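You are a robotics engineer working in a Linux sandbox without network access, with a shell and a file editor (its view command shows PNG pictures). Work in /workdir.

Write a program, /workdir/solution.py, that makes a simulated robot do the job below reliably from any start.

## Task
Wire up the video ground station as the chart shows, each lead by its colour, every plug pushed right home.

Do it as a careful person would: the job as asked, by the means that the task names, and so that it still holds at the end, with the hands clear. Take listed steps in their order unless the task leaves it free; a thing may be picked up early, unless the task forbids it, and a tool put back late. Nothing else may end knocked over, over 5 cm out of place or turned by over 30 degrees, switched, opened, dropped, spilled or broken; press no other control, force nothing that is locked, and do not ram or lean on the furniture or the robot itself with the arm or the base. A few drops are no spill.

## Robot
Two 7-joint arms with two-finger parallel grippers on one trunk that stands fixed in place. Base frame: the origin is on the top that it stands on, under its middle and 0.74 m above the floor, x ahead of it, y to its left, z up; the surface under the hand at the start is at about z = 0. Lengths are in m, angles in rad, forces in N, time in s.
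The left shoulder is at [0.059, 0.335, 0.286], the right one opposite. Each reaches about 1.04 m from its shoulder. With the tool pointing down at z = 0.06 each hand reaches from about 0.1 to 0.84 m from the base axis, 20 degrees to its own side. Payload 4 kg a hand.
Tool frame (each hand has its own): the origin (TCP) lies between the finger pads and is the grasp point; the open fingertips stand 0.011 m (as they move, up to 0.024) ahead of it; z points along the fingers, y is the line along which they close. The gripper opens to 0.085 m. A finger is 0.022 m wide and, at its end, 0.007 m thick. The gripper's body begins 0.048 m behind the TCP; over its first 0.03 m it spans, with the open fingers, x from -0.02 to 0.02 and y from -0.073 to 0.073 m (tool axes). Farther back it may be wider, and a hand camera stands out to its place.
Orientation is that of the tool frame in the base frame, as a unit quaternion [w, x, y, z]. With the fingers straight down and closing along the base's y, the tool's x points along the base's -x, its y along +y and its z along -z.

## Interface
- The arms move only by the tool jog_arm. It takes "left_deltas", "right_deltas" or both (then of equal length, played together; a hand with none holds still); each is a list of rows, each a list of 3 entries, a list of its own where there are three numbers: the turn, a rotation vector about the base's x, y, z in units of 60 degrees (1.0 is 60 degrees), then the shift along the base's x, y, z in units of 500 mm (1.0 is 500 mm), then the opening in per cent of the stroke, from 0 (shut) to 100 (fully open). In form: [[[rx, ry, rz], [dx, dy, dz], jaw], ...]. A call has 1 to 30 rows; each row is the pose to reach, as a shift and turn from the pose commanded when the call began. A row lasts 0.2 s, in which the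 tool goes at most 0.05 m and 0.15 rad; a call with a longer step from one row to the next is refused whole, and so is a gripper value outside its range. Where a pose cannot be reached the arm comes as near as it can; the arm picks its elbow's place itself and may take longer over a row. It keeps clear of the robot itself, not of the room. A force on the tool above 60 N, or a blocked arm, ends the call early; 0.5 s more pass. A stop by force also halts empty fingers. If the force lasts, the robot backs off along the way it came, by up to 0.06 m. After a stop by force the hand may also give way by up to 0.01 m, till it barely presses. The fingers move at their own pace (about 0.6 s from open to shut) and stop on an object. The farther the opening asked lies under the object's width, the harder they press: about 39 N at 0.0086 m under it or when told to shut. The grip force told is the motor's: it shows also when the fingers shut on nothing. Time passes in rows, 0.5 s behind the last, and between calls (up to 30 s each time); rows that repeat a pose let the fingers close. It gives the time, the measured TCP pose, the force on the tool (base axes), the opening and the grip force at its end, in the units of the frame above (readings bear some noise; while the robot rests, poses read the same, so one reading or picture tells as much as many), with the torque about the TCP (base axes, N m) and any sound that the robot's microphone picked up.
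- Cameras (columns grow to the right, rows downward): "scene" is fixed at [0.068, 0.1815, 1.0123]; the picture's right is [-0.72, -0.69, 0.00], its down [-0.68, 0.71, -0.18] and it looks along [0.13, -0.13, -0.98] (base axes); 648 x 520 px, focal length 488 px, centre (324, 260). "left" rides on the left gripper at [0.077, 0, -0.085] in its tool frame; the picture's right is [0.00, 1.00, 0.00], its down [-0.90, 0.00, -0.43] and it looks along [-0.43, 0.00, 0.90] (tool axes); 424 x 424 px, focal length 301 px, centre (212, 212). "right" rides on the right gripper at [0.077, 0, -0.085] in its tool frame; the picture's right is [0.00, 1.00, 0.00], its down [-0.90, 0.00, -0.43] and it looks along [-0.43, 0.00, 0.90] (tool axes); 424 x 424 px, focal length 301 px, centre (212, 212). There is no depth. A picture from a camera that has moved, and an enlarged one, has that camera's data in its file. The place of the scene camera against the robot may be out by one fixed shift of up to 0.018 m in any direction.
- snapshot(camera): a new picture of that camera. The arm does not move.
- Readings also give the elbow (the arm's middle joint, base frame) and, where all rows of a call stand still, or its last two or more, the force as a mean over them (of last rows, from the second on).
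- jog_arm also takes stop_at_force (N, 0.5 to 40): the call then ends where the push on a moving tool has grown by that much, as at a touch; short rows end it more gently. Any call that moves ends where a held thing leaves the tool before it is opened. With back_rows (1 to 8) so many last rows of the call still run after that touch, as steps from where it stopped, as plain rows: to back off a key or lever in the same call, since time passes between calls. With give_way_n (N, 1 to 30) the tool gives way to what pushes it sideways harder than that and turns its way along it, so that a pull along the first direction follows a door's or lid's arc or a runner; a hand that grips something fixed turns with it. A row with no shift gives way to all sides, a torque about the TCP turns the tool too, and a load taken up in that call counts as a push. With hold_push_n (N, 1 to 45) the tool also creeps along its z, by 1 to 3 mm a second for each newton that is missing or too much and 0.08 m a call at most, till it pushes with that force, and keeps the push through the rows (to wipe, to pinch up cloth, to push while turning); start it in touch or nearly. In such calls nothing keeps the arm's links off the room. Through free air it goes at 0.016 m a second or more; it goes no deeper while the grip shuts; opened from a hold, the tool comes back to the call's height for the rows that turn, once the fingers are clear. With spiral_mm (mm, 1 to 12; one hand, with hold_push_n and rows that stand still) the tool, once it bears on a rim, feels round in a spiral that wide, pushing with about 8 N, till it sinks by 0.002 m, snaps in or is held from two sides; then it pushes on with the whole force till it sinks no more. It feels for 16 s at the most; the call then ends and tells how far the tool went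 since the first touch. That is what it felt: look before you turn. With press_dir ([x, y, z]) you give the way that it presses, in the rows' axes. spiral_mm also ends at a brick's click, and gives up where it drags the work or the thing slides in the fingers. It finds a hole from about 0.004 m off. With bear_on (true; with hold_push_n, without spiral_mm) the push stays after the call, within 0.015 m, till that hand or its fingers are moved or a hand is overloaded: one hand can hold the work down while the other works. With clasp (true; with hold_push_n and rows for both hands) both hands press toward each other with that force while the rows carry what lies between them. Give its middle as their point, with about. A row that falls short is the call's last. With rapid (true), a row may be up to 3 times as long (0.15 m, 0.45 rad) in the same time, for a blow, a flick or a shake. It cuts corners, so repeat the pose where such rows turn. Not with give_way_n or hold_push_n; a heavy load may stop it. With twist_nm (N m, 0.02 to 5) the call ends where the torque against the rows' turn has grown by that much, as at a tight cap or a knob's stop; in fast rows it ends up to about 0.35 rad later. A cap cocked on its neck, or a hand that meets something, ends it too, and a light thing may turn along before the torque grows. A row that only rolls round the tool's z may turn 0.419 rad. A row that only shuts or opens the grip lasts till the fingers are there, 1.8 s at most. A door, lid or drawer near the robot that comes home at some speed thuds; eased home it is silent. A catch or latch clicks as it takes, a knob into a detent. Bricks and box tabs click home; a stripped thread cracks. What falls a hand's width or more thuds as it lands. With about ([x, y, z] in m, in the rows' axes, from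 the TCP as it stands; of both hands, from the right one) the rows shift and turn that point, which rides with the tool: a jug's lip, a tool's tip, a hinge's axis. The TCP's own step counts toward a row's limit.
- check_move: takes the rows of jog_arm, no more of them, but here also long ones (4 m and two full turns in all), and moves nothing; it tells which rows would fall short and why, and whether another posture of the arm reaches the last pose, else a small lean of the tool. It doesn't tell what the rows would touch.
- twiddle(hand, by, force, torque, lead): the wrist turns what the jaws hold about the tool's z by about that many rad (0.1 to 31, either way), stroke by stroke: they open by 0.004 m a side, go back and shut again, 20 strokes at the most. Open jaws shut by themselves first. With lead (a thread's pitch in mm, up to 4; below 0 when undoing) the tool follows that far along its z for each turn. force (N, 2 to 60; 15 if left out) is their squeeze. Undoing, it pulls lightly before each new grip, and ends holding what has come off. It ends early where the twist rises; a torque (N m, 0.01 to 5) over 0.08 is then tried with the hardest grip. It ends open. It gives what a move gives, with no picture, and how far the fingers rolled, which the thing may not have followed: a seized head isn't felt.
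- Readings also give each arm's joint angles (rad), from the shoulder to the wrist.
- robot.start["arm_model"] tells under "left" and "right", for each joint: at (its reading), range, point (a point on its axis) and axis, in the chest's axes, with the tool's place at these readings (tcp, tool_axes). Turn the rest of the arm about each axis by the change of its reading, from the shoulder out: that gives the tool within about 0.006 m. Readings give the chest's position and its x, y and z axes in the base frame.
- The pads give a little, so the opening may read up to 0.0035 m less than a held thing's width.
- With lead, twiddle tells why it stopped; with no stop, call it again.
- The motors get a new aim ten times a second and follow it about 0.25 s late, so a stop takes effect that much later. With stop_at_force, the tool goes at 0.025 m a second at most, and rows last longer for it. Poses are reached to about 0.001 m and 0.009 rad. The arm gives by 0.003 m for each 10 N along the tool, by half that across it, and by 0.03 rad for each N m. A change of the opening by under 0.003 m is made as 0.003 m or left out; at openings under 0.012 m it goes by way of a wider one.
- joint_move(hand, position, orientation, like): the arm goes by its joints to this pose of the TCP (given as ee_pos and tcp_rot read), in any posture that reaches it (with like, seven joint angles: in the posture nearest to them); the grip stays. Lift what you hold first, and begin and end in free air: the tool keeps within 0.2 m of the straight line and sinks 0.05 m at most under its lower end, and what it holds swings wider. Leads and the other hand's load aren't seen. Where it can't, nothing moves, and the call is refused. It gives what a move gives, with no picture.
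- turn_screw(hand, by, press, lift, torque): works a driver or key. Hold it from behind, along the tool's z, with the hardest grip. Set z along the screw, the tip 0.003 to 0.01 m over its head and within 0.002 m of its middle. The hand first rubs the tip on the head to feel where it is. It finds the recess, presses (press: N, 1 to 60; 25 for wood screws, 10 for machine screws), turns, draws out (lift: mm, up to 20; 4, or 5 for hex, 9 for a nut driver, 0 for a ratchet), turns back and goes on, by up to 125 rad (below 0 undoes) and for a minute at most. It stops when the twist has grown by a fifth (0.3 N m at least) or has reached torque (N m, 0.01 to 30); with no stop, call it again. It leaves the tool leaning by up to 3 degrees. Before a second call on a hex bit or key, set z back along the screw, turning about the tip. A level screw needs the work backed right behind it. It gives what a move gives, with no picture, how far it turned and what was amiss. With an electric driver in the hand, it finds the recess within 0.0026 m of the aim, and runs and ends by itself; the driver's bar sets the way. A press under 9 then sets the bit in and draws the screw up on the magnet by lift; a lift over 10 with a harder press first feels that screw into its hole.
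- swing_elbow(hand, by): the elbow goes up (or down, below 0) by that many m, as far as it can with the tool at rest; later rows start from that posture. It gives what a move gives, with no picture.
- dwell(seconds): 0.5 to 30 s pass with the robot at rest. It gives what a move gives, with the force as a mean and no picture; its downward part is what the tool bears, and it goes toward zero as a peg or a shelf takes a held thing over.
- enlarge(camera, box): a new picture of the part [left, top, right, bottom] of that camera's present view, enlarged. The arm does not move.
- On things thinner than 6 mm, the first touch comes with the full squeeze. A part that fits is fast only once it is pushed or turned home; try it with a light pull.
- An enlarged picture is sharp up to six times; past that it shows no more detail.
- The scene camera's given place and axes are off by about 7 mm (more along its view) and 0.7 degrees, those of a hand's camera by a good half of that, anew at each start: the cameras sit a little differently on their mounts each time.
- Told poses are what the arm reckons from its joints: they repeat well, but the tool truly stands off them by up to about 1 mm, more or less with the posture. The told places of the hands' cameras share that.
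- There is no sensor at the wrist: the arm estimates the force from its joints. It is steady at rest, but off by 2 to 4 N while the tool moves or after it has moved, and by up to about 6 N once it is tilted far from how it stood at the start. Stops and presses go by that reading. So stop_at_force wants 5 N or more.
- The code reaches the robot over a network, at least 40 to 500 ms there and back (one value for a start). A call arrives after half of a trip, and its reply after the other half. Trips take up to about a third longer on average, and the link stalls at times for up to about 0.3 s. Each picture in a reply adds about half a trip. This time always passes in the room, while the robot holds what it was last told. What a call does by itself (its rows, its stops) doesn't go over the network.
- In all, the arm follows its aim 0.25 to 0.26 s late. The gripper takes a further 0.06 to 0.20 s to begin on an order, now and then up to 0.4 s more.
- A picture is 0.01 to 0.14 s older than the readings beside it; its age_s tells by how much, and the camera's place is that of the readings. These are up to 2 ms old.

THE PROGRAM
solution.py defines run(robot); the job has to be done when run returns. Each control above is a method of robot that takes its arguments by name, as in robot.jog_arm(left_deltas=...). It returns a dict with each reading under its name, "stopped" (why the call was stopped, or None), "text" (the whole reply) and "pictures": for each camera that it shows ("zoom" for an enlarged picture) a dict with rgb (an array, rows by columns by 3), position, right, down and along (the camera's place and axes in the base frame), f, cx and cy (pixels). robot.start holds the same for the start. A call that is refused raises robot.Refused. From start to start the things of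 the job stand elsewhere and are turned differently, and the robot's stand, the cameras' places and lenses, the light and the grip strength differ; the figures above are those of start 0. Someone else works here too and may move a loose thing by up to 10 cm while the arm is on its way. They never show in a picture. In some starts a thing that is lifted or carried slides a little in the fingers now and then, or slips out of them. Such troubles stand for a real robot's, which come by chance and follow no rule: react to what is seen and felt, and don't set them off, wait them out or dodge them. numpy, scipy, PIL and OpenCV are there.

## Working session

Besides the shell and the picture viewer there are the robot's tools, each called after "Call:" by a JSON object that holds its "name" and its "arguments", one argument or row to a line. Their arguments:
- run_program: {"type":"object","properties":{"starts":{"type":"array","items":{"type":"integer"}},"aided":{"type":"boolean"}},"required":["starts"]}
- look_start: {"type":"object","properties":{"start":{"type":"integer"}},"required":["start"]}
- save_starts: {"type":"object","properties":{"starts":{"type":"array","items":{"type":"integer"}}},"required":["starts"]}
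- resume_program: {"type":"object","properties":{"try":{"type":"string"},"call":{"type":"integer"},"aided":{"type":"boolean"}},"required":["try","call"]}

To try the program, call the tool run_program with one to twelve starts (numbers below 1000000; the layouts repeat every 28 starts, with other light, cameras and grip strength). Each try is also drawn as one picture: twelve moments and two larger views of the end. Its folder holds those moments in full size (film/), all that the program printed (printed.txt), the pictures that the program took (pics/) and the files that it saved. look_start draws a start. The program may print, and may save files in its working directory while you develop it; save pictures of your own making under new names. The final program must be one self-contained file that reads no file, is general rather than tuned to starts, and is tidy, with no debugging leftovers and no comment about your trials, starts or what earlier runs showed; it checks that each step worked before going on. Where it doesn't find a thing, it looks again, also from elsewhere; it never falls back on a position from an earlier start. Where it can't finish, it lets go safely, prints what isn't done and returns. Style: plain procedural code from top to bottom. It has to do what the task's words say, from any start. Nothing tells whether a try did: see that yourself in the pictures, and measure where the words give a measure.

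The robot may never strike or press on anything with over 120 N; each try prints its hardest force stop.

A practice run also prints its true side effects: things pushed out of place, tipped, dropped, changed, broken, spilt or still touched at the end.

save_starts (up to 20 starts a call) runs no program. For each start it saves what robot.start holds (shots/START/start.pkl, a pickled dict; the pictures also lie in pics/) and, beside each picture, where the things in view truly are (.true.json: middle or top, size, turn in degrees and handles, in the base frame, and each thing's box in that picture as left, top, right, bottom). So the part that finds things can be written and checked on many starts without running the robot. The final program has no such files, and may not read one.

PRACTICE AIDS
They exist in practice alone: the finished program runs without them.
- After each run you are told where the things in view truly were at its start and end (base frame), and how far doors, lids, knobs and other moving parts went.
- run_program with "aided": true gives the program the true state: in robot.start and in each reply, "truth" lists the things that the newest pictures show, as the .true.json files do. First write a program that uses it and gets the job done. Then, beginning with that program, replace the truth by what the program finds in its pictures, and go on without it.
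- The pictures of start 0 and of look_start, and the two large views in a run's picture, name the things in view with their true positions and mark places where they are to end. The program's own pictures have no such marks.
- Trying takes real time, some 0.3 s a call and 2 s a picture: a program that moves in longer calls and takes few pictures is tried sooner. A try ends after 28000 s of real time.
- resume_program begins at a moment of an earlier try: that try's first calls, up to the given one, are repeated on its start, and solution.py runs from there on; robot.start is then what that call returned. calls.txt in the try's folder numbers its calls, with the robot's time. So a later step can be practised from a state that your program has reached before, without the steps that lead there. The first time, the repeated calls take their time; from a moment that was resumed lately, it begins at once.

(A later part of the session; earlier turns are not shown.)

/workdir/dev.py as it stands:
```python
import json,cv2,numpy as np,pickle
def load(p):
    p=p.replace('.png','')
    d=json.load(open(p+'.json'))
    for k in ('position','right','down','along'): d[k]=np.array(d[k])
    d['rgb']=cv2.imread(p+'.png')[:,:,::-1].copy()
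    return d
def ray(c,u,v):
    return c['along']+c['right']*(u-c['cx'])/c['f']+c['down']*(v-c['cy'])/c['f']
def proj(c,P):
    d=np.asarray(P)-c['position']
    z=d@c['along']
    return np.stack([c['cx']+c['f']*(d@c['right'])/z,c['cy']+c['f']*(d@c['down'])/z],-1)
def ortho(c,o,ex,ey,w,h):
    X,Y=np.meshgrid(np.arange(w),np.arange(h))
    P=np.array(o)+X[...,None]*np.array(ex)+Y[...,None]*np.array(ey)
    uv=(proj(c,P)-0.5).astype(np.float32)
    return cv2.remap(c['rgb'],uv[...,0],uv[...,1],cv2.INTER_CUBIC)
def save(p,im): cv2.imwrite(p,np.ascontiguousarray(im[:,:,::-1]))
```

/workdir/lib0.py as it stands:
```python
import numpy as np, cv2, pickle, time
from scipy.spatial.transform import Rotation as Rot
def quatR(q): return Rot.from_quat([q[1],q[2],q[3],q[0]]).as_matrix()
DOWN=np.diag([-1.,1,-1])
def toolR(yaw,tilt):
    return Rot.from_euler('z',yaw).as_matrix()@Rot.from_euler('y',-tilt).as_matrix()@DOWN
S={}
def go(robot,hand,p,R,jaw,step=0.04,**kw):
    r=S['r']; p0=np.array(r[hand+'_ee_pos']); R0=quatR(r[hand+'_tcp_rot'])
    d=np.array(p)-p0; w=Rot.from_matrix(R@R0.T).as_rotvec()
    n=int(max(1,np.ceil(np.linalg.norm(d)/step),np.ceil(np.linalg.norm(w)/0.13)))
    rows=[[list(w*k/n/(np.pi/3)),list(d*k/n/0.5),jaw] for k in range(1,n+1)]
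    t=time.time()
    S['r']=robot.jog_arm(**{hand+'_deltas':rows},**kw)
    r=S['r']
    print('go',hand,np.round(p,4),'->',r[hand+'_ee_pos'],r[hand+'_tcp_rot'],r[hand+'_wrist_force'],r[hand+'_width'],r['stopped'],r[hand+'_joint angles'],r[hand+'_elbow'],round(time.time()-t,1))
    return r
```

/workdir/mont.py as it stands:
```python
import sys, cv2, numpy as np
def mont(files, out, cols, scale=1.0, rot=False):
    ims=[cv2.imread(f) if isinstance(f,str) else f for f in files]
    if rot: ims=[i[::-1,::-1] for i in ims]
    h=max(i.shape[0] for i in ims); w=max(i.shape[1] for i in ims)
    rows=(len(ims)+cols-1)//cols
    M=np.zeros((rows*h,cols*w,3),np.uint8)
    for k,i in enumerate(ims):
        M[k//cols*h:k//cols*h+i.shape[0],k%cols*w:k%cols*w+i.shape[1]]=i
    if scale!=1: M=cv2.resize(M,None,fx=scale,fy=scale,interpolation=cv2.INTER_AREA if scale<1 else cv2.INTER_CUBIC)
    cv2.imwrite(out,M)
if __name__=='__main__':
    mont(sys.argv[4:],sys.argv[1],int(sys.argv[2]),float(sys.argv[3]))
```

```bash
cd /workdir; cut -c1-250 runs/004_start0/printed.txt | head -16; python3 - <<'E'
from mont import mont
import glob
f=sorted(glob.glob('runs/004_start0/pics/0[0-9][0-9]_*.png'))[3:]
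print(f)
mont(f,'v/a.png',5,0.92,rot=True)
E
```

```text
go left [0.4 0.3 0.4] -> [0.3994, 0.3004, 0.4002] [0.001, 0.0, 1.0, 0.0] [-0.5, -0.7, -0.7] 0.0853 None [-0.372, 0.086, -0.501, 1.484, 0.04, 1.583, 3.014] [0.0881, 0.3478, 0.7048] 0.8
go right [ 0.375 -0.17   0.2  ] -> [0.3747, -0.1704, 0.2003] [0.099, 0.001, 0.995, 0.0] [-2.2, 0.6, 1.8] 0.0853 None [0.236, 0.154, -0.363, 2.112, 0.244, 0.735, 2.382] [0.1219, -0.3209, 0.702] 0.9
go right [ 0.37 -0.1   0.12] -> [0.3699, -0.0998, 0.1196] [0.099, 0.0, 0.995, -0.001] [-1.0, 0.4, 1.2] 0.0853 None [0.518, 0.396, -0.291, 2.128, 0.501, 0.545, 1.943] [0.2031, -0.2552, 0.6751] 0.8
go right [ 0.37 -0.02  0.12] -> [0.3703, -0.0196, 0.12] [0.099, 0.0, 0.995, -0.001] [-0.2, 1.2, 0.5] 0.0853 None [0.674, 0.497, -0.302, 1.943, 0.504, 0.663, 1.817] [0.2191, -0.2101, 0.656] 0.7
go right [0.37 0.06 0.12] -> [0.3702, 0.0599, 0.1201] [0.098, 0.0, 0.995, -0.002] [-1.1, 0.0, -0.1] 0.0853 None [0.817, 0.607, -0.278, 1.721, 0.473, 0.787, 1.773] [0.2282, -0.1601, 0.632] 0.6
go right [0.37 0.14 0.12] -> [0.3701, 0.1401, 0.1201] [0.103, 0.0, 0.995, 0.001] [-0.8, 0.0, -1.2] 0.0853 None [0.92, 0.733, -0.283, 1.47, 0.475, 0.92, 1.733] [0.234, -0.11, 0.6] 0.7
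go right [0.37 0.22 0.12] -> [0.3695, 0.2196, 0.1198] [0.103, 0.0, 0.995, 0.001] [-1.2, -0.2, 0.2] 0.0853 None [1.012, 0.885, -0.288, 1.154, 0.468, 1.089, 1.74] [0.2369, -0.0579, 0.554] 0.6
go right [0.37 0.27 0.12] -> [0.3706, 0.2698, 0.1197] [0.097, 0.001, 0.995, 0.001] [-1.9, -0.1, 1.1] 0.0853 None [1.065, 1.005, -0.293, 0.888, 0.456, 1.23, 1.778] [0.237, -0.023, 0.513] 0.6
go right [0.3  0.2  0.25] -> [0.2991, 0.2002, 0.2514] [0.246, -0.542, 0.786, 0.167] [-1.9, 2.6, 0.9] 0.0853 None [0.614, 0.449, -0.71, 1.789, 0.658, 0.459, 2.649] [0.21, -0.233, 0.667] 1.7
go right [0.25 0.15 0.3 ] -> [0.2503, 0.1499, 0.2995] [0.398, -0.584, 0.585, 0.397] [-2.5, 2.5, 1.7] 0.0853 None [0.206, 0.387, -0.728, 2.334, 0.88, -0.654, 2.918] [0.213, -0.3049, 0.677] 1.1
go right [0.3  0.2  0.25] -> [0.3003, 0.2005, 0.2498] [0.151, 0.002, 0.988, -0.001] [-0.2, -1.1, -0.6] 0.0853 None [1.78, 0.773, 1.009, 1.227, -0.396, 1.267, 2.238] [0.0059, -0.037, 0.583] 2.3
go right [0.365 0.27  0.075] -> [0.3652, 0.271, 0.0746] [0.173, 0.0, 0.985, 0.002] [-2.4, 1.4, -0.6] 0.0853 None [1.6, 1.121, 0.881, 1.08, -0.531, 1.035, 2.217] [0.0569, 0.051, 0.4639] 1.5
go right [0.365 0.21  0.075] -> [0.364, 0.2087, 0.075] [0.175, -0.001, 0.985, 0.002] [-1.1, 1.8, -1.7] 0.0853 None [1.655, 1.018, 0.885, 1.37, -0.536, 0.869, 2.328] [0.0372, 0.0301, 0.503] 0.6
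go right [0.365 0.13  0.075] -> [0.3652, 0.1299, 0.0756] [0.175, -0.001, 0.985, 0.001] [-1.5, 1.9, 0.8] 0.0853 None [1.674, 0.895, 0.878, 1.667, -0.546, 0.684, 2.464] [0.034, 0.0009, 0.5451] 0.7
go right [0.365 0.05  0.075] -> [0.3651, 0.0505, 0.0745] [0.174, 0.002, 0.985, -0.001] [-0.7, 0.4, 0.0] 0.0853 None [1.639, 0.778, 0.846, 1.916, -0.552, 0.51, 2.59] [0.0471, -0.0309, 0.582] 0.8
go right [ 0.365 -0.02   0.075] -> [0.3651, -0.0205, 0.0749] [0.174, -0.002, 0.985, -0.001] [-1.4, 1.4, -0.7] 0.0853 None [1.541, 0.658, 0.775, 2.121, -0.518, 0.337, 2.691] [0.075, -0.0689, 0.6161] 0.6
['runs/004_start0/pics/003_right.png', 'runs/004_start0/pics/005_right.png', 'runs/004_start0/pics/008_right.png', 'runs/004_start0/pics/010_right.png', 'runs/004_start0/pics/012_right.png', 'runs/004_start0/pics/014_right.png', 'runs/004_start0/pics/016_right.png', 'runs/004_start0/pics/019_right.png', 'runs/004_start0/pics/021_right.png', 'runs/004_start0/pics/025_right.png', 'runs/004_start0/pics/027_right.png', 'runs/004_start0/pics/029_right.png', 'runs/004_start0/pics/032_right.png', 'runs/004_start0/pics/034_right.png', 'runs/004_start0/pics/036_right.png', 'runs/004_start0/pics/038_right.png', 'runs/004_start0/pics/042_zoom.png', 'runs/004_start0/pics/043_zoom.png', 'runs/004_start0/pics/048_right.png', 'runs/004_start0/pics/049_zoom.png', 'runs/004_start0/pics/051_right.png']
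```

View /workdir/v/a.png

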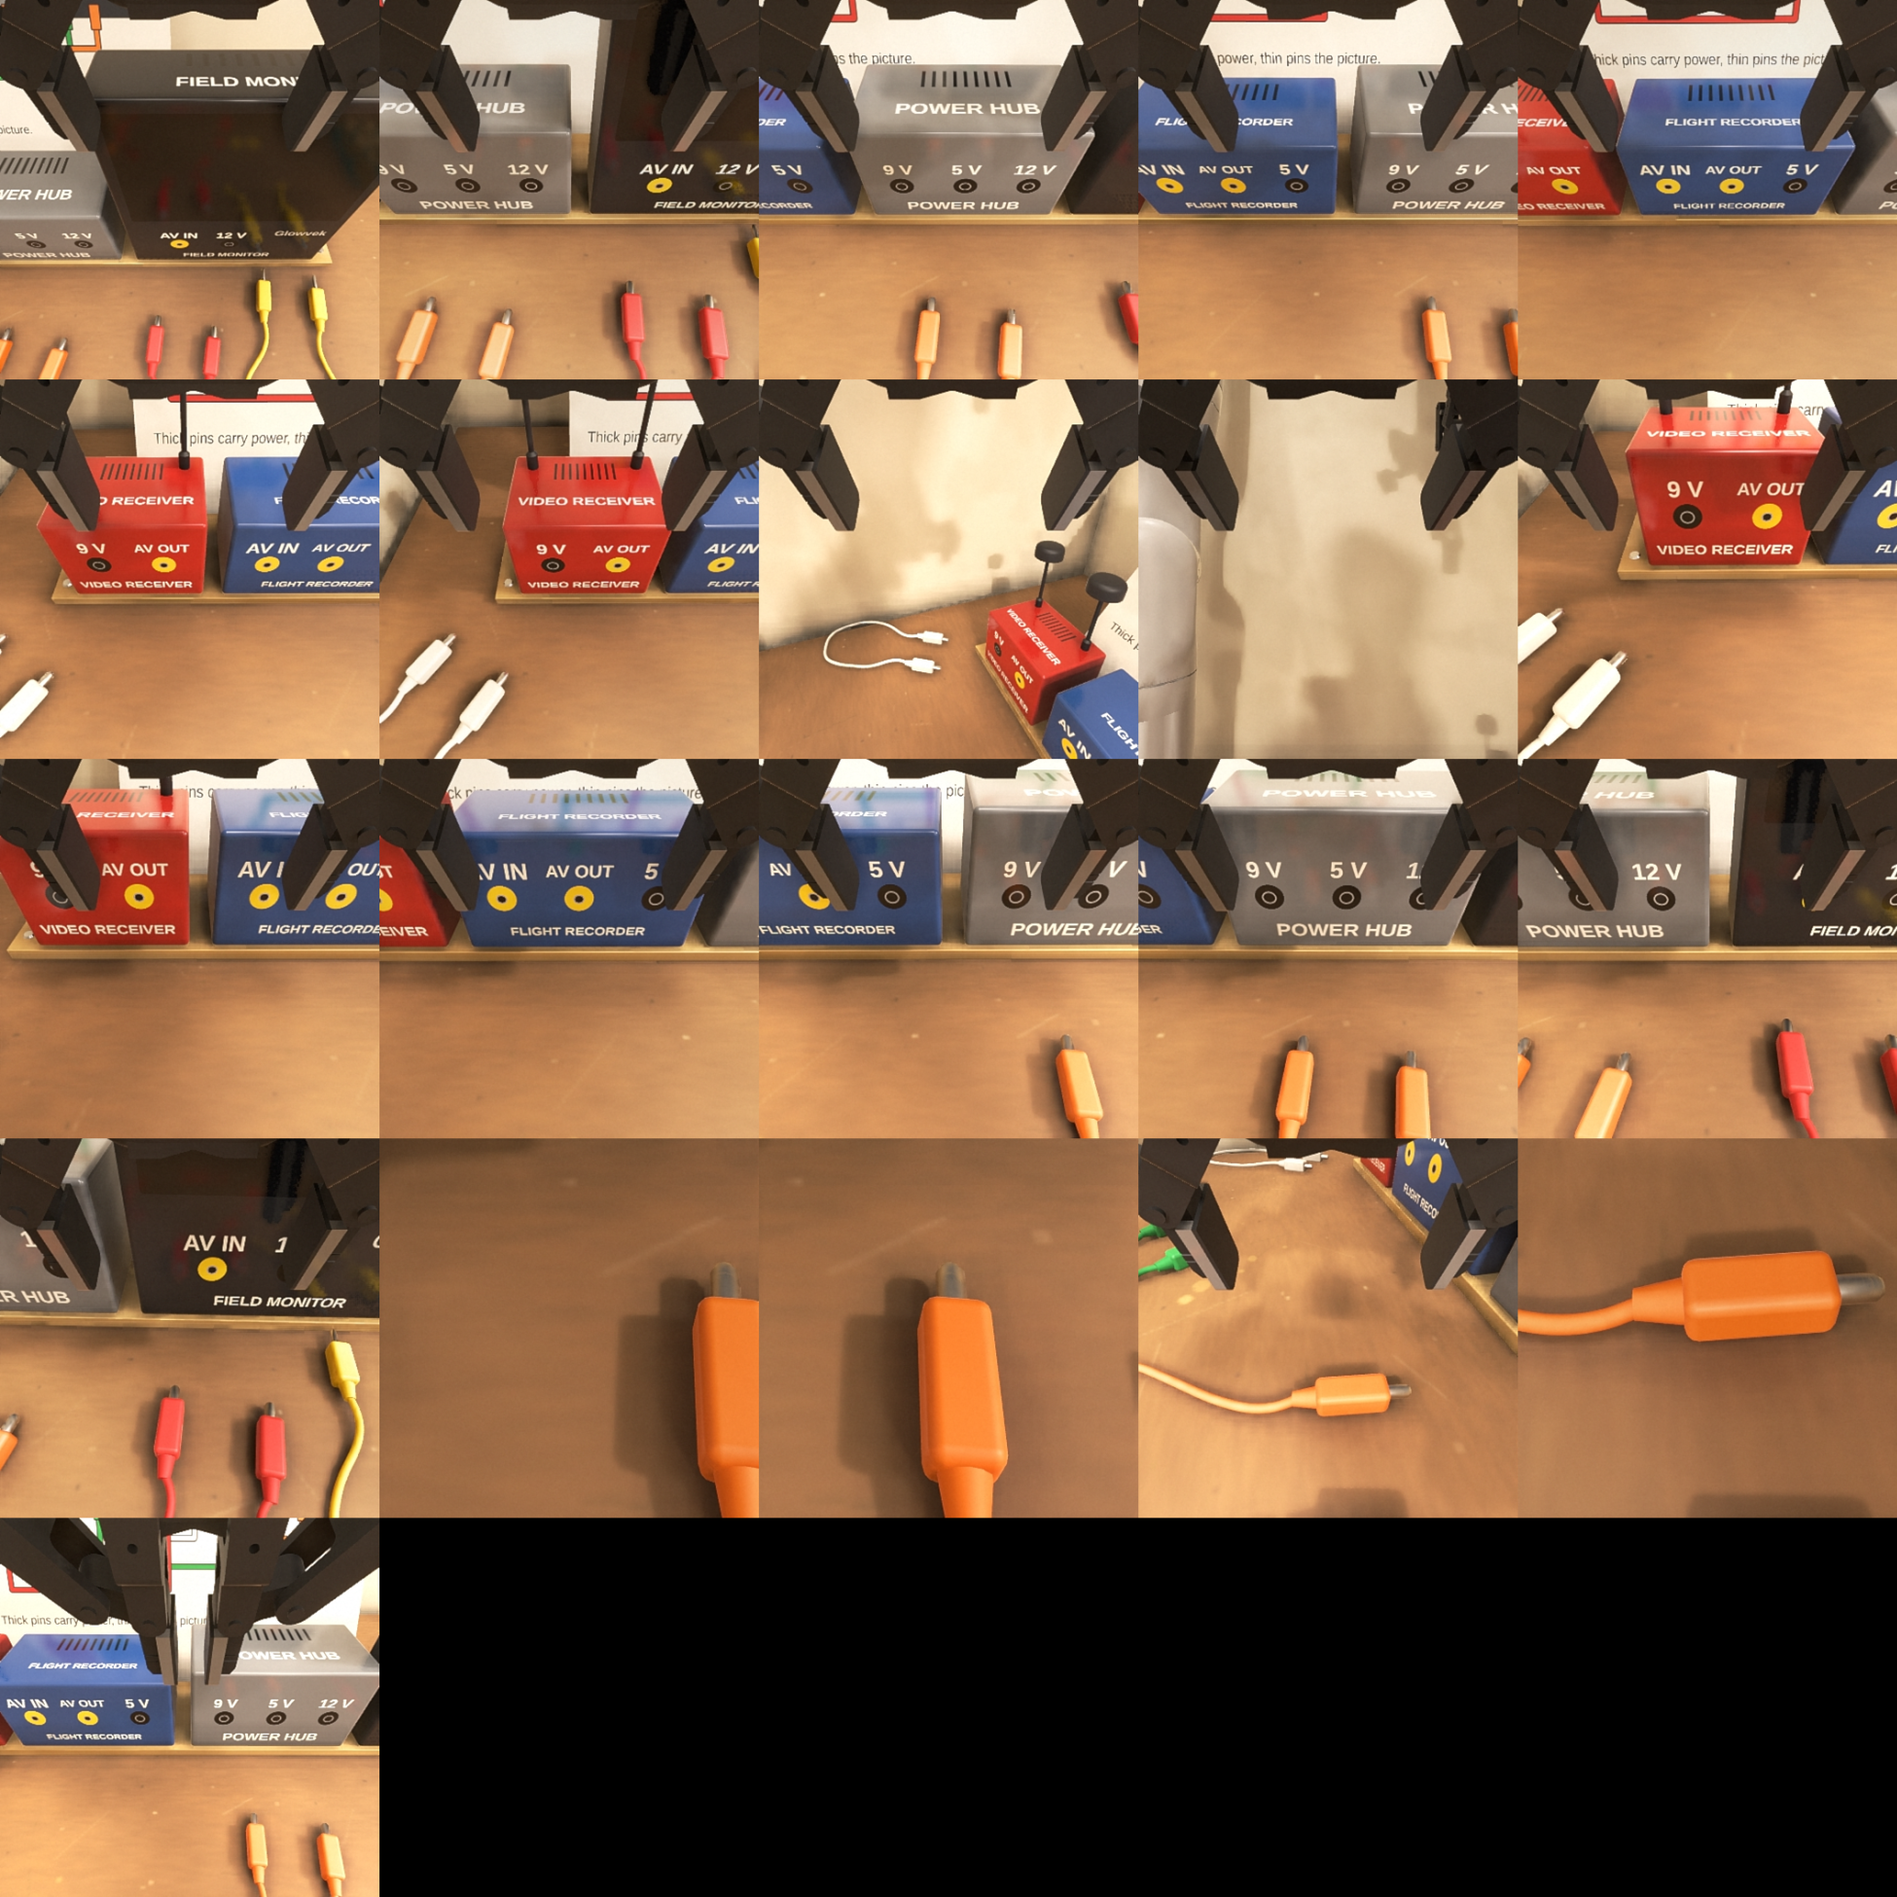

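```bash
cd /workdir; cat > m1.py <<'E'
from dev import *
import glob
from scipy.optimize import least_squares
from scipy.spatial.transform import Rotation as Rot
from mont import mont
ids='003 005 008 010 012 014 016 019 025 027 029 032 034 036 038 051'.split()
cams=[load(f'runs/004_start0/pics/{i}_right') for i in ids]
obs=[]
for k,c in enumerate(cams):
    im=c['rgb'].astype(float); hsv=cv2.cvtColor(c['rgb'],cv2.COLOR_RGB2HSV)
    m=((hsv[...,0]>20)&(hsv[...,0]<35)&(hsv[...,1]>130)&(hsv[...,2]>150)).astype(np.uint8)
    cs,_=cv2.findContours(m,cv2.RETR_EXTERNAL,cv2.CHAIN_APPROX_NONE)
    for q in cs:
        if len(q)<25: continue
        (u,v),(a,b),an=cv2.fitEllipse(q)
        if abs(cv2.contourArea(q)/(np.pi*a*b/4)-1)>0.03: continue
        d=ray(c,u+.5,v+.5); P=c['position']+d*(0.04-c['position'][2])/d[2]
        print(ids[k],round(u,1),round(v,1),round(a,1),round(b,1),P.round(4))
E
python3 m1.py
```

```text
003 222.8 150.9 8.2 19.1 [ 0.3923 -0.1606  0.04  ]
005 110.5 216.5 14.4 27.6 [ 0.3939 -0.1625  0.04  ]
010 317.3 216.2 11.7 25.3 [0.3938 0.126  0.04  ]
010 388.4 216.2 12.5 28.3 [0.3937 0.1703 0.04  ]
012 370.9 215.2 11.7 26.2 [0.3936 0.2399 0.04  ]
012 255.5 215.5 15.3 25.7 [0.3937 0.1681 0.04  ]
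012 184.5 215.6 15.5 25.4 [0.3937 0.124  0.04  ]
014 240.2 216.6 15.1 24.7 [0.3939 0.2378 0.04  ]
014 125.0 216.8 15.1 26.0 [0.394 0.166 0.04 ]
014 54.2 217.0 13.5 28.1 [0.3941 0.1218 0.04  ]
016 157.0 216.5 13.6 24.2 [0.3941 0.2365 0.04  ]
016 41.8 216.6 13.1 28.4 [0.394  0.1648 0.04  ]
019 76.5 9.8 9.9 25.5 [0.3948 0.1712 0.04  ]
025 144.8 270.4 24.4 31.3 [0.3979 0.2356 0.04  ]
027 268.0 269.8 23.8 29.9 [0.3986 0.2389 0.04  ]
027 42.4 269.9 22.8 36.0 [0.3988 0.1201 0.04  ]
027 128.1 269.8 25.2 33.1 [0.3986 0.1652 0.04  ]
029 286.7 267.7 25.7 32.7 [0.3977 0.169  0.04  ]
029 200.4 267.6 26.2 31.3 [0.3977 0.1239 0.04  ]
038 186.2 277.4 24.8 31.4 [ 0.3969 -0.1616  0.04  ]
051 384.1 199.9 12.4 22.7 [0.3949 0.1702 0.04  ]
051 325.5 199.9 13.2 21.6 [0.3951 0.1263 0.04  ]
```

```bash
cd /workdir; cat > m2.py <<'E'
from dev import *
from mont import mont
ids='003 005 008 010 012 014 016 019 025 027 029 032 034 036 038 051'.split()
cams=[load(f'runs/004_start0/pics/{i}_right') for i in ids]
ims=[]
for i in [0,1,2,3,4,6,10,12]:
    c=cams[i]
    im=ortho(c,[0.404,0.36,0.16 if i==0 else 0.10],[0,-0.0004,0],[0,0,-0.0004],1800,400 if i==0 else 250).copy()
    ims.append(im)
im=np.vstack(ims)
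for y in np.arange(-0.35,0.36,0.05):
    u=int((0.36-y)/0.0004); cv2.line(im,(u,0),(u,3000),(0,255,255),1); cv2.putText(im,f'{y:.2f}',(u,20),0,0.5,(0,255,255))
save('v/a.png',im)
E
python3 m2.py
```

```text
(no output)
```

View /workdir/v/a.png

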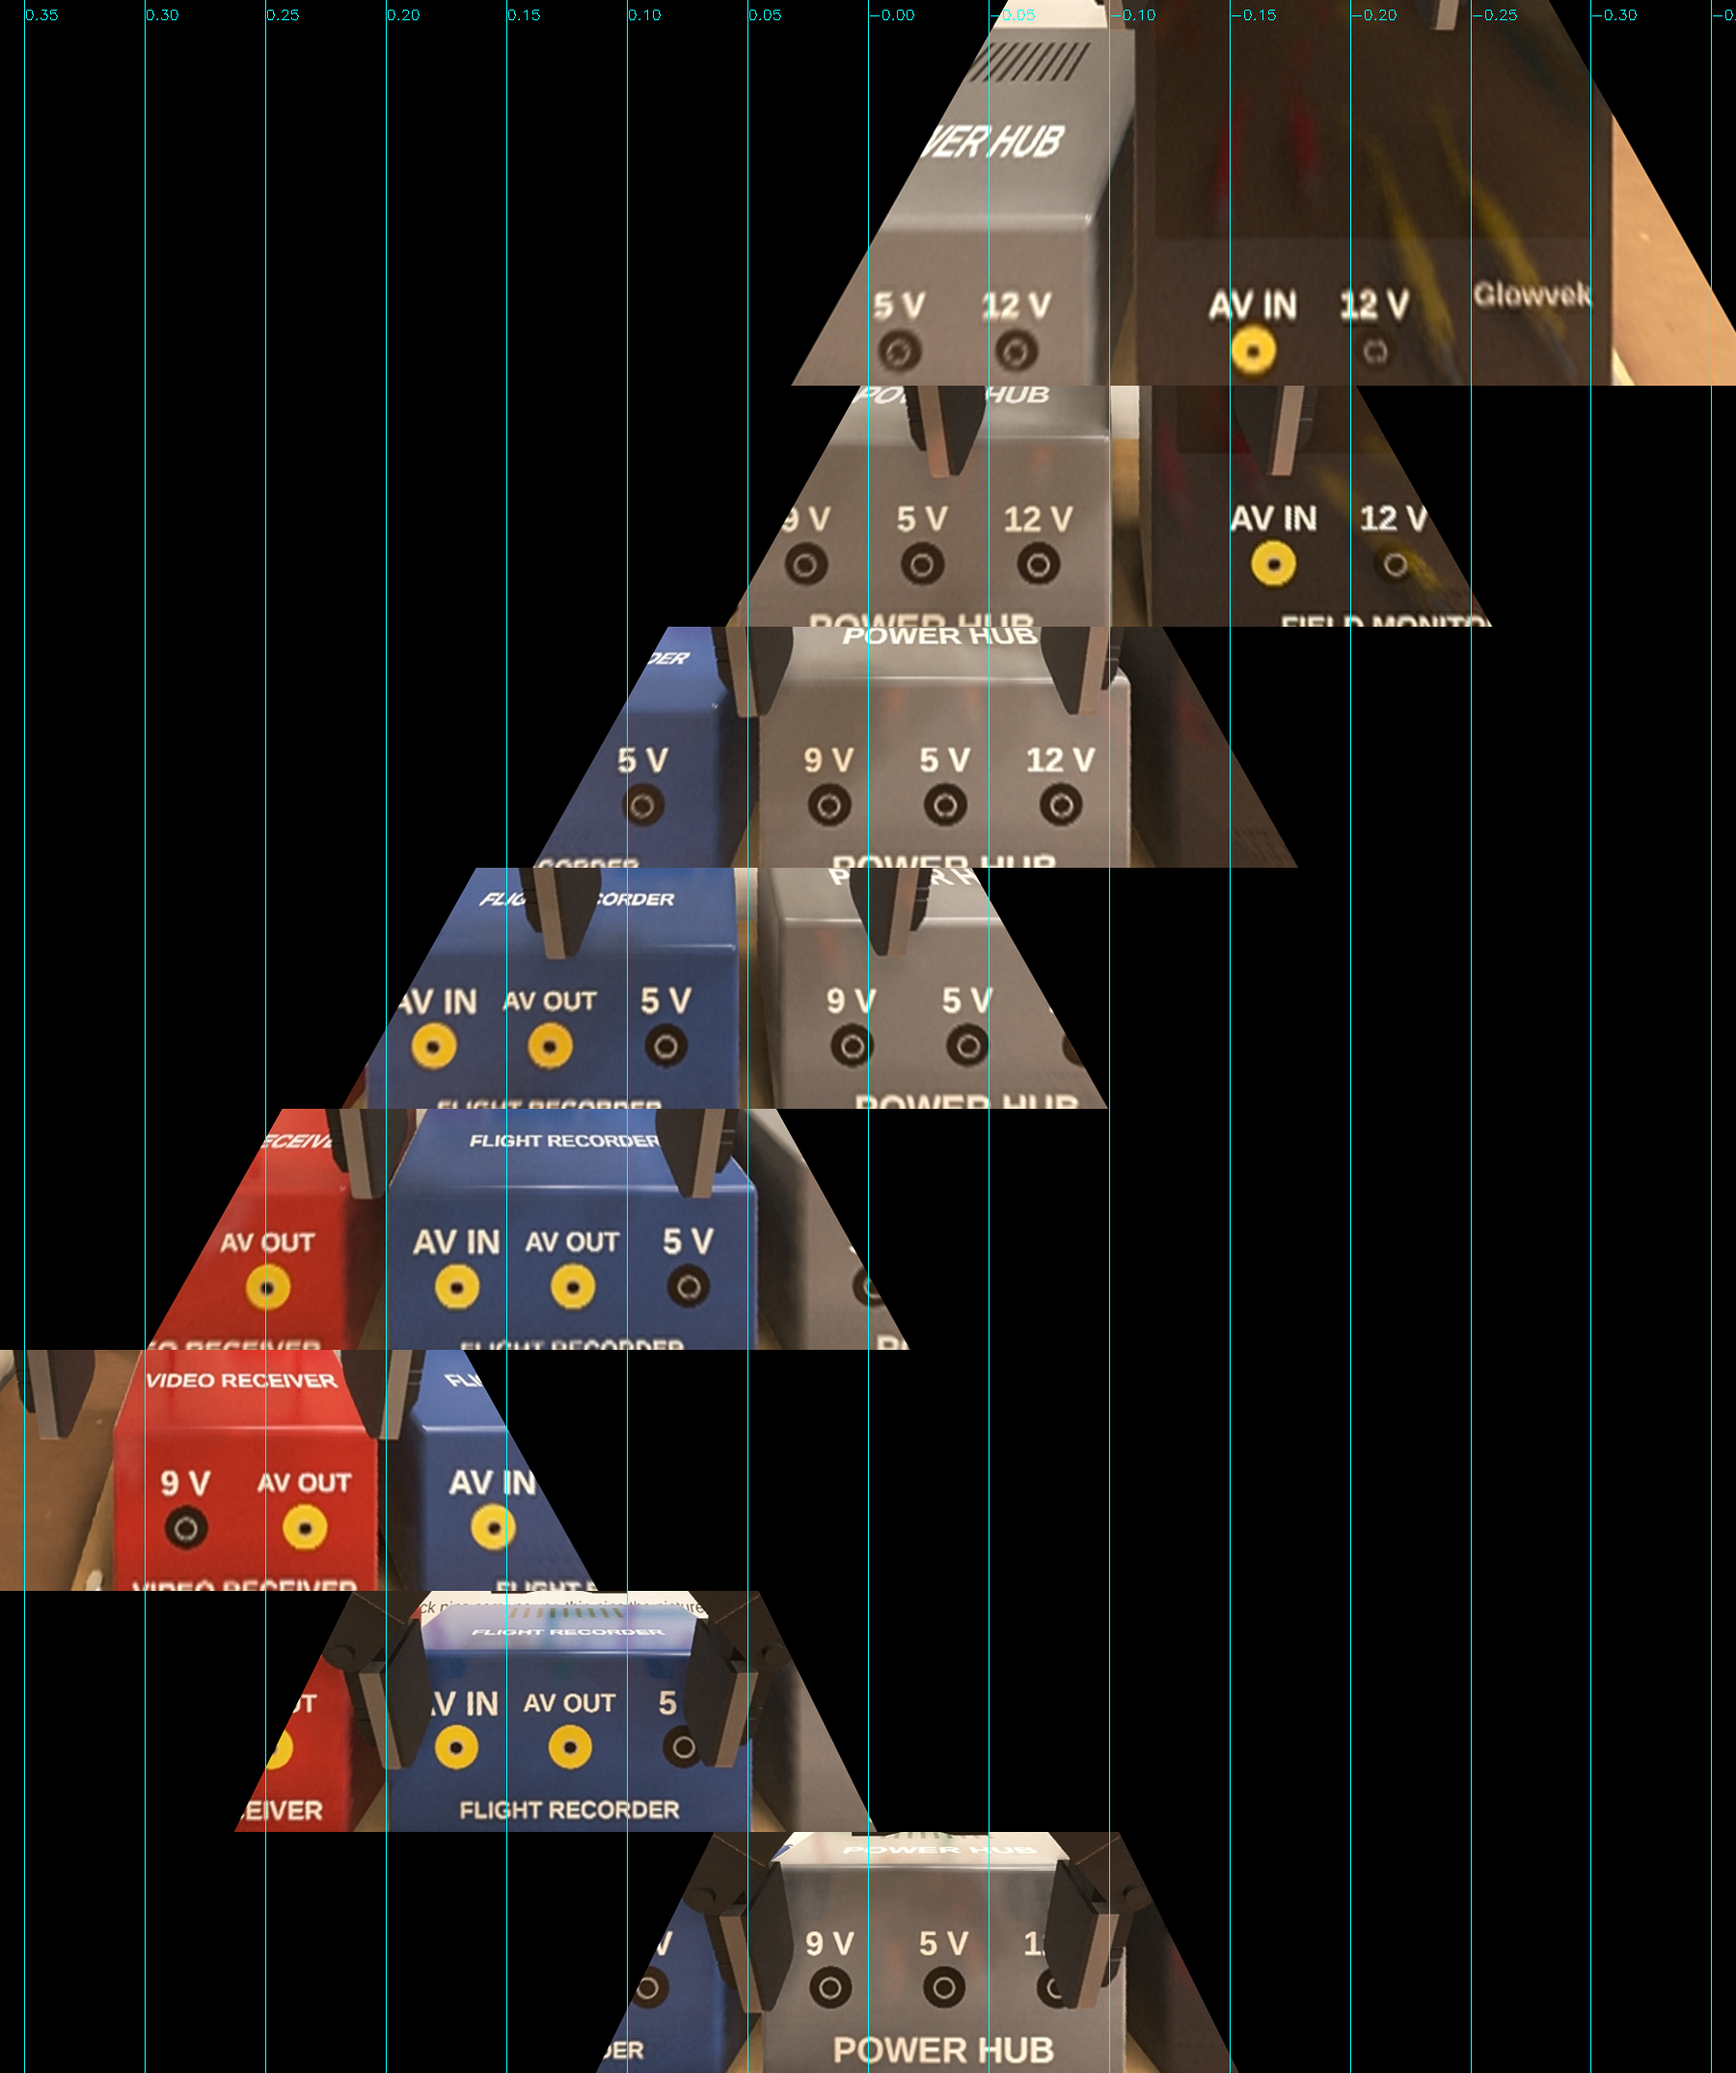

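```bash
cd /workdir; cat > m3.py <<'E'
from dev import *
from scipy.optimize import least_squares
from scipy.spatial.transform import Rotation as Rot
ids='003 005 008 010 012 014 016 019 025 027 029 032 034 036 038 051'.split()
cams=[load(f'runs/004_start0/pics/{i}_right') for i in ids]
Y=[0.282,0.238,0.168,0.124,0.080,0.015,-0.029,-0.073,-0.162,-0.206]
V=[0,1,1,1,0,0,0,0,1,0]
px=0.0002
g=np.arange(-55,56)*px; rr=np.hypot(*np.meshgrid(g,g))
tv=cv2.GaussianBlur(((rr<0.008)&(rr>0.0025)).astype(np.float32),(0,0),2)
tp=cv2.GaussianBlur((abs(rr-0.0036)<0.0005).astype(np.float32),(0,0),2)[28:-28,28:-28]
obs=[];S=np.array([[0.392,y,0.04] for y in Y])
def cam2(c,e):
    R=np.stack([c['right'],c['down'],c['along']],1); d=dict(c)
    d['position']=c['position']+R@e[:3]; R=R@Rot.from_rotvec(e[3:6]).as_matrix()
    d['right'],d['down'],d['along']=R.T; return d
e=np.zeros(6)
for it in range(2):
  obs=[]
  for k,c0 in enumerate(cams):
    c=cam2(c0,e)
    for j,P in enumerate(S):
        uv=proj(c,P)
        if not (20<uv[0]<404 and 20<uv[1]<404): continue
        o=P+[0,100*px,100*px]
        im=ortho(c,o,[0,-px,0],[0,0,-px],201,201).astype(np.float32)
        if V[j]: f=im[...,1]-im[...,2]; t=tv
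        else: f=im.mean(2); t=tp
        r=cv2.matchTemplate(f,t,cv2.TM_CCOEFF_NORMED); _,s,_,(a,b)=cv2.minMaxLoc(r)
        if s<(0.85 if V[j] else 0.7) or min(a,b)==0 or max(a,b)==len(r)-1: continue
        da=0.5*(r[b,a-1]-r[b,a+1])/(r[b,a-1]-2*r[b,a]+r[b,a+1]); db=0.5*(r[b-1,a]-r[b+1,a])/(r[b-1,a]-2*r[b,a]+r[b+1,a])
        Q=o+np.array([0,-px*(a+da+len(t)//2),-px*(b+db+len(t)//2)])
        obs.append((k,j,proj(c,Q),s))
  def res(x):
    S=x[6:].reshape(-1,3)
    return np.concatenate([proj(cam2(cams[k],x[:6]),S[j])-uv for k,j,uv,s in obs]+[x[:3]/0.004*0.5,x[3:6]/0.007*0.5])
  o=least_squares(res,np.r_[e,S.ravel()],loss='soft_l1',x_scale=0.001)
  e=o.x[:6]; S=o.x[6:].reshape(-1,3)
print(e.round(4)); print(S.round(4)); print(np.diff(S[:,1]).round(4))
r=res(o.x)[:-6].reshape(-1,2)
for (k,j,uv,s),q in zip(obs,r): print(ids[k],j,round(s,2),q.round(2))
pickle.dump(e,open('e0.pkl','wb'))
c=cam2(cams[0],e)
ims=[ortho(cam2(cams[i],e),[S[:,0].mean(),0.36,0.22 if i==0 else 0.10],[0,-0.0004,0],[0,0,-0.0004],1800,550 if i==0 else 250) for i in [0,2,4,6]]
im=np.vstack(ims)
for y in np.arange(-0.35,0.36,0.05):
    u=int((0.36-y)/0.0004); cv2.line(im,(u,0),(u,3000),(0,255,255),1); cv2.putText(im,f'{y:.2f}',(u,20),0,0.5,(0,255,255))
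for z in np.arange(0,0.22,0.02):
    v=int((0.22-z)/0.0004); cv2.line(im,(900,v),(1800,v),(0,255,255),1); cv2.putText(im,f'{z:.2f}',(860,v),0,0.5,(0,255,255))
save('v/a.png',im)
E
python3 m3.py
```

```text
[ 0.001   0.0025 -0.0051 -0.0036 -0.001   0.0016]
[[ 0.3899  0.2823  0.0496]
 [ 0.3902  0.2382  0.0497]
 [ 0.3903  0.1682  0.0495]
 [ 0.3903  0.1251  0.0495]
 [ 0.3899  0.0821  0.0496]
 [ 0.3896  0.0132  0.0498]
 [ 0.3898 -0.0298  0.0497]
 [ 0.39   -0.0729  0.0493]
 [ 0.3901 -0.16    0.0496]
 [ 0.3896 -0.2049  0.0497]]
[-0.0441 -0.07   -0.043  -0.043  -0.0689 -0.043  -0.0431 -0.0872 -0.0448]
003 6 0.83 [ 0.27 -0.13]
003 7 0.84 [-0.09 -0.05]
003 8 0.93 [-0.12 -0.06]
003 9 0.84 [-0.06 -0.11]
005 5 0.96 [ 0.21 -0.02]
005 6 0.96 [0.1  0.11]
005 7 0.97 [-0.06  0.03]
005 8 0.96 [-0.07  0.1 ]
005 9 0.92 [0.04 0.08]
008 4 0.94 [-0.09 -0.08]
008 5 0.95 [0.04 0.03]
008 6 0.95 [-0.09  0.03]
008 7 0.95 [-0.08 -0.01]
010 2 0.97 [-0.21 -0.09]
010 3 0.97 [-0.1  -0.06]
010 4 0.97 [-0.15 -0.07]
010 5 0.96 [-0.13  0.02]
010 6 0.96 [-0.08  0.1 ]
012 1 0.95 [0.14 0.32]
012 2 0.97 [0.02 0.31]
012 3 0.97 [-0.04  0.33]
012 4 0.95 [-0.29  0.19]
014 0 0.96 [0.  0.1]
014 1 0.96 [-0.03  0.08]
014 2 0.97 [-0.02  0.02]
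014 3 0.97 [-0.11 -0.03]
016 0 0.96 [-0.19 -0.09]
016 1 0.96 [-0.18 -0.05]
016 2 0.97 [-0.08 -0.02]
019 1 0.92 [0.15 0.08]
025 0 0.97 [ 0.15 -0.01]
025 1 0.97 [0.12 0.13]
027 1 0.97 [-0.14 -0.42]
027 2 0.98 [-0.1  -0.55]
027 3 0.98 [-0.1  -0.56]
029 2 0.98 [0.35 0.32]
029 3 0.98 [0.32 0.31]
029 4 0.96 [0.2  0.31]
032 4 0.97 [ 0.26 -0.32]
032 5 0.97 [0.22 0.01]
032 6 0.97 [ 0.32 -0.04]
034 5 0.97 [-0.3  -0.09]
034 6 0.97 [-0.4  -0.13]
036 7 0.97 [0.1 0.1]
038 8 0.98 [ 0.14 -0.05]
051 2 0.96 [-0.    0.03]
051 3 0.97 [-0. -0.]
051 4 0.96 [-0.04 -0.04]
051 5 0.96 [-0.04  0.05]
051 6 0.95 [-0.06  0.04]
051 7 0.94 [ 0.11 -0.12]
```

View /workdir/v/a.png

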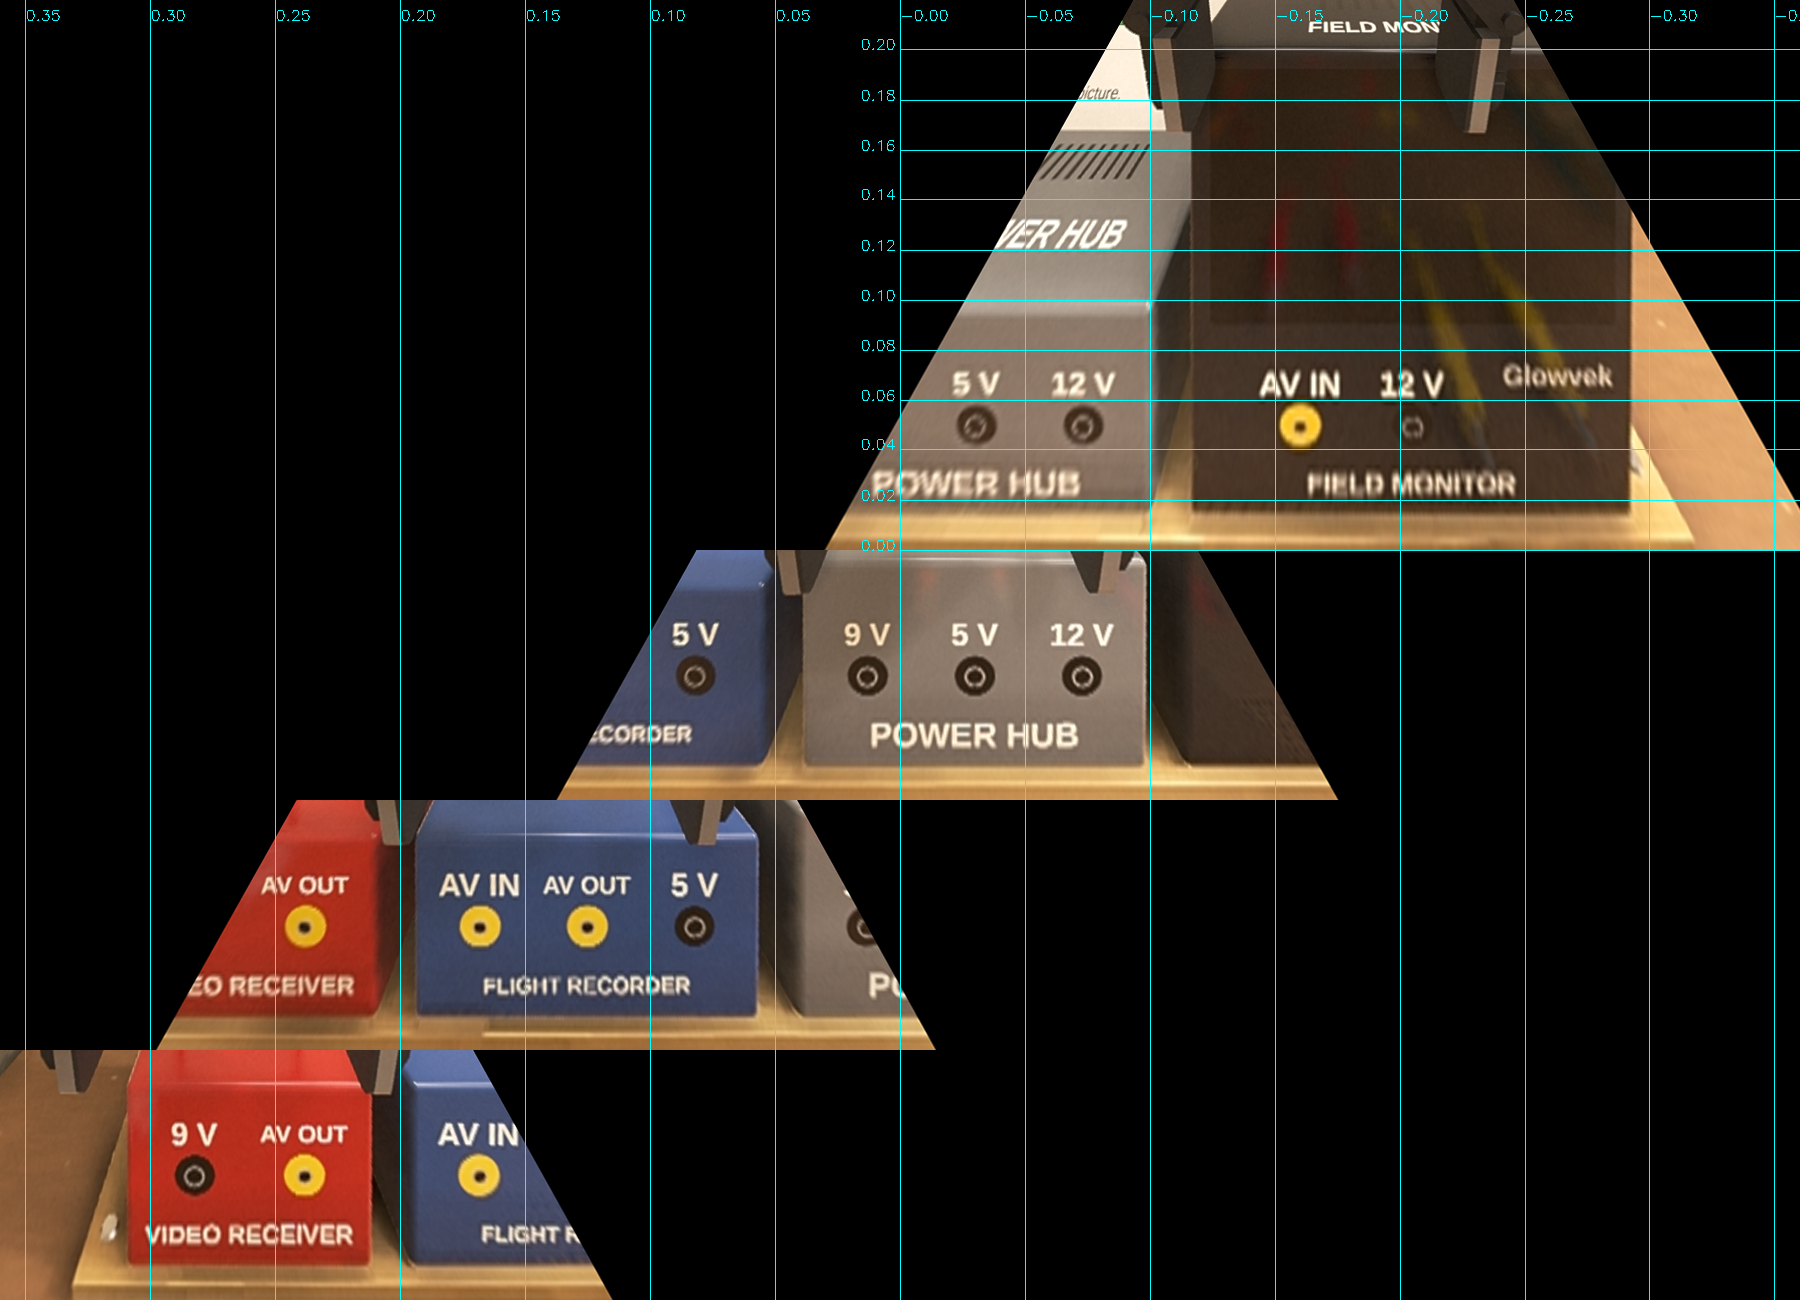

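```bash
cd /workdir; cat >> dev.py <<'E'
from scipy.spatial.transform import Rotation as Rot
def cam2(c,e):
    R=np.stack([c['right'],c['down'],c['along']],1); d=dict(c)
    d['position']=c['position']+R@e[:3]; R=R@Rot.from_rotvec(e[3:6]).as_matrix()
    d['right'],d['down'],d['along']=R.T; return d
E
python3 - <<'E'
from dev import *
from mont import mont
e=pickle.load(open('e0.pkl','rb'))
ims=[]
for n,P,yaw in [('049_zoom',[0.306,-0.006],-5),('043_zoom',[0.306,-0.006],-5),('038_right',[0.358,-0.24],-9),('003_right',[0.358,-0.24],-9)]:
  for z in (0.006,0.012):
    c=cam2(load('runs/004_start0/pics/'+n),e)
    a=np.radians(yaw); ex=np.array([np.cos(a),np.sin(a),0]); ey=np.array([np.sin(a),-np.cos(a),0])
    im=ortho(c,np.r_[P,z]-ex*0.04-ey*0.02,ex*0.0001,ey*0.0001,800,400).copy()
    for u in range(0,800,50): cv2.line(im,(u,0),(u,400),(0,255,255),1); cv2.putText(im,f'{u//10-40}',(u,20),0,0.5,(0,255,255))
    for v in range(0,400,50): cv2.line(im,(0,v),(800,v),(0,255,255),1)
    ims.append(im[:,:,::-1])
mont(ims,'v/a.png',2)
E
cat lib0.py > solution.py; cat >> solution.py <<'E'
def run(robot):
    S['r']=robot.start
    T=np.radians(22)
    go(robot,'left',[0.40,0.30,0.40],toolR(0,0.0),100)
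    go(robot,'right',[0.30,0.06,0.10],toolR(0,T),100)
    go(robot,'right',[0.30,0.06,0.04],toolR(0,T),14)
    r=go(robot,'right',[0.30,0.06,0.018],toolR(0,T),14,step=0.002,stop_at_force=6)
    print(r['text'])
    go(robot,'right',[0.30,0.06,0.06],toolR(0,T),35)
    yaw=np.radians(-5); a=np.array([np.cos(yaw),np.sin(yaw),0]); R=toolR(yaw,T)
    C=np.array([0.306,-0.006,0.006])
    G=C-a*0.002; G[2]=0.027; G-=a*0.021*np.tan(T)
    go(robot,'right',G+[0,0,0.04],R,35)
    go(robot,'right',G,R,35)
    robot.snapshot(camera='right')
    r=go(robot,'right',G,R,0); print(r['text'])
    robot.snapshot(camera='right')
    r=go(robot,'right',G+[0,0,0.044],R,0); print(r['text'])
    robot.snapshot(camera='right')
    robot.enlarge(camera='right',box=[152,200,272,320])
    off=R.T@(C+a*0.023-np.array(G))
    R=toolR(0,T); sock=np.array([0.39,-0.073,0.0496])
    P=sock-R@off
    go(robot,'right',P-[0.02,0,0],R,0)
    go(robot,'right',P-[0.004,0,0],R,0)
    robot.snapshot(camera='right')
    robot.enlarge(camera='right',box=[152,200,272,320])
    for k in range(-1,8):
        r=go(robot,'right',P+[0.002*k,0,0],R,0,step=0.002,stop_at_force=25)
        print(r['text'].split('\n')[0],r['right_ft_torque'],[ (k,v) for k,v in r.items() if 'sound' in k or 'hear' in k])
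        robot.enlarge(camera='right',box=[152,200,272,320])
        if r['stopped']: break
    print(r['text'])
    p=np.array(r['right_ee_pos'])
    go(robot,'right',p,R,35)
    robot.enlarge(camera='right',box=[152,200,272,320])
    go(robot,'right',p+[-0.02,0,0.05],R,35)
    robot.snapshot(camera='right')
    r=robot.snapshot(camera='scene')
    print([t for t in r['truth'] if 'orange' in t['name']])
E
```

```text
(no output)
```

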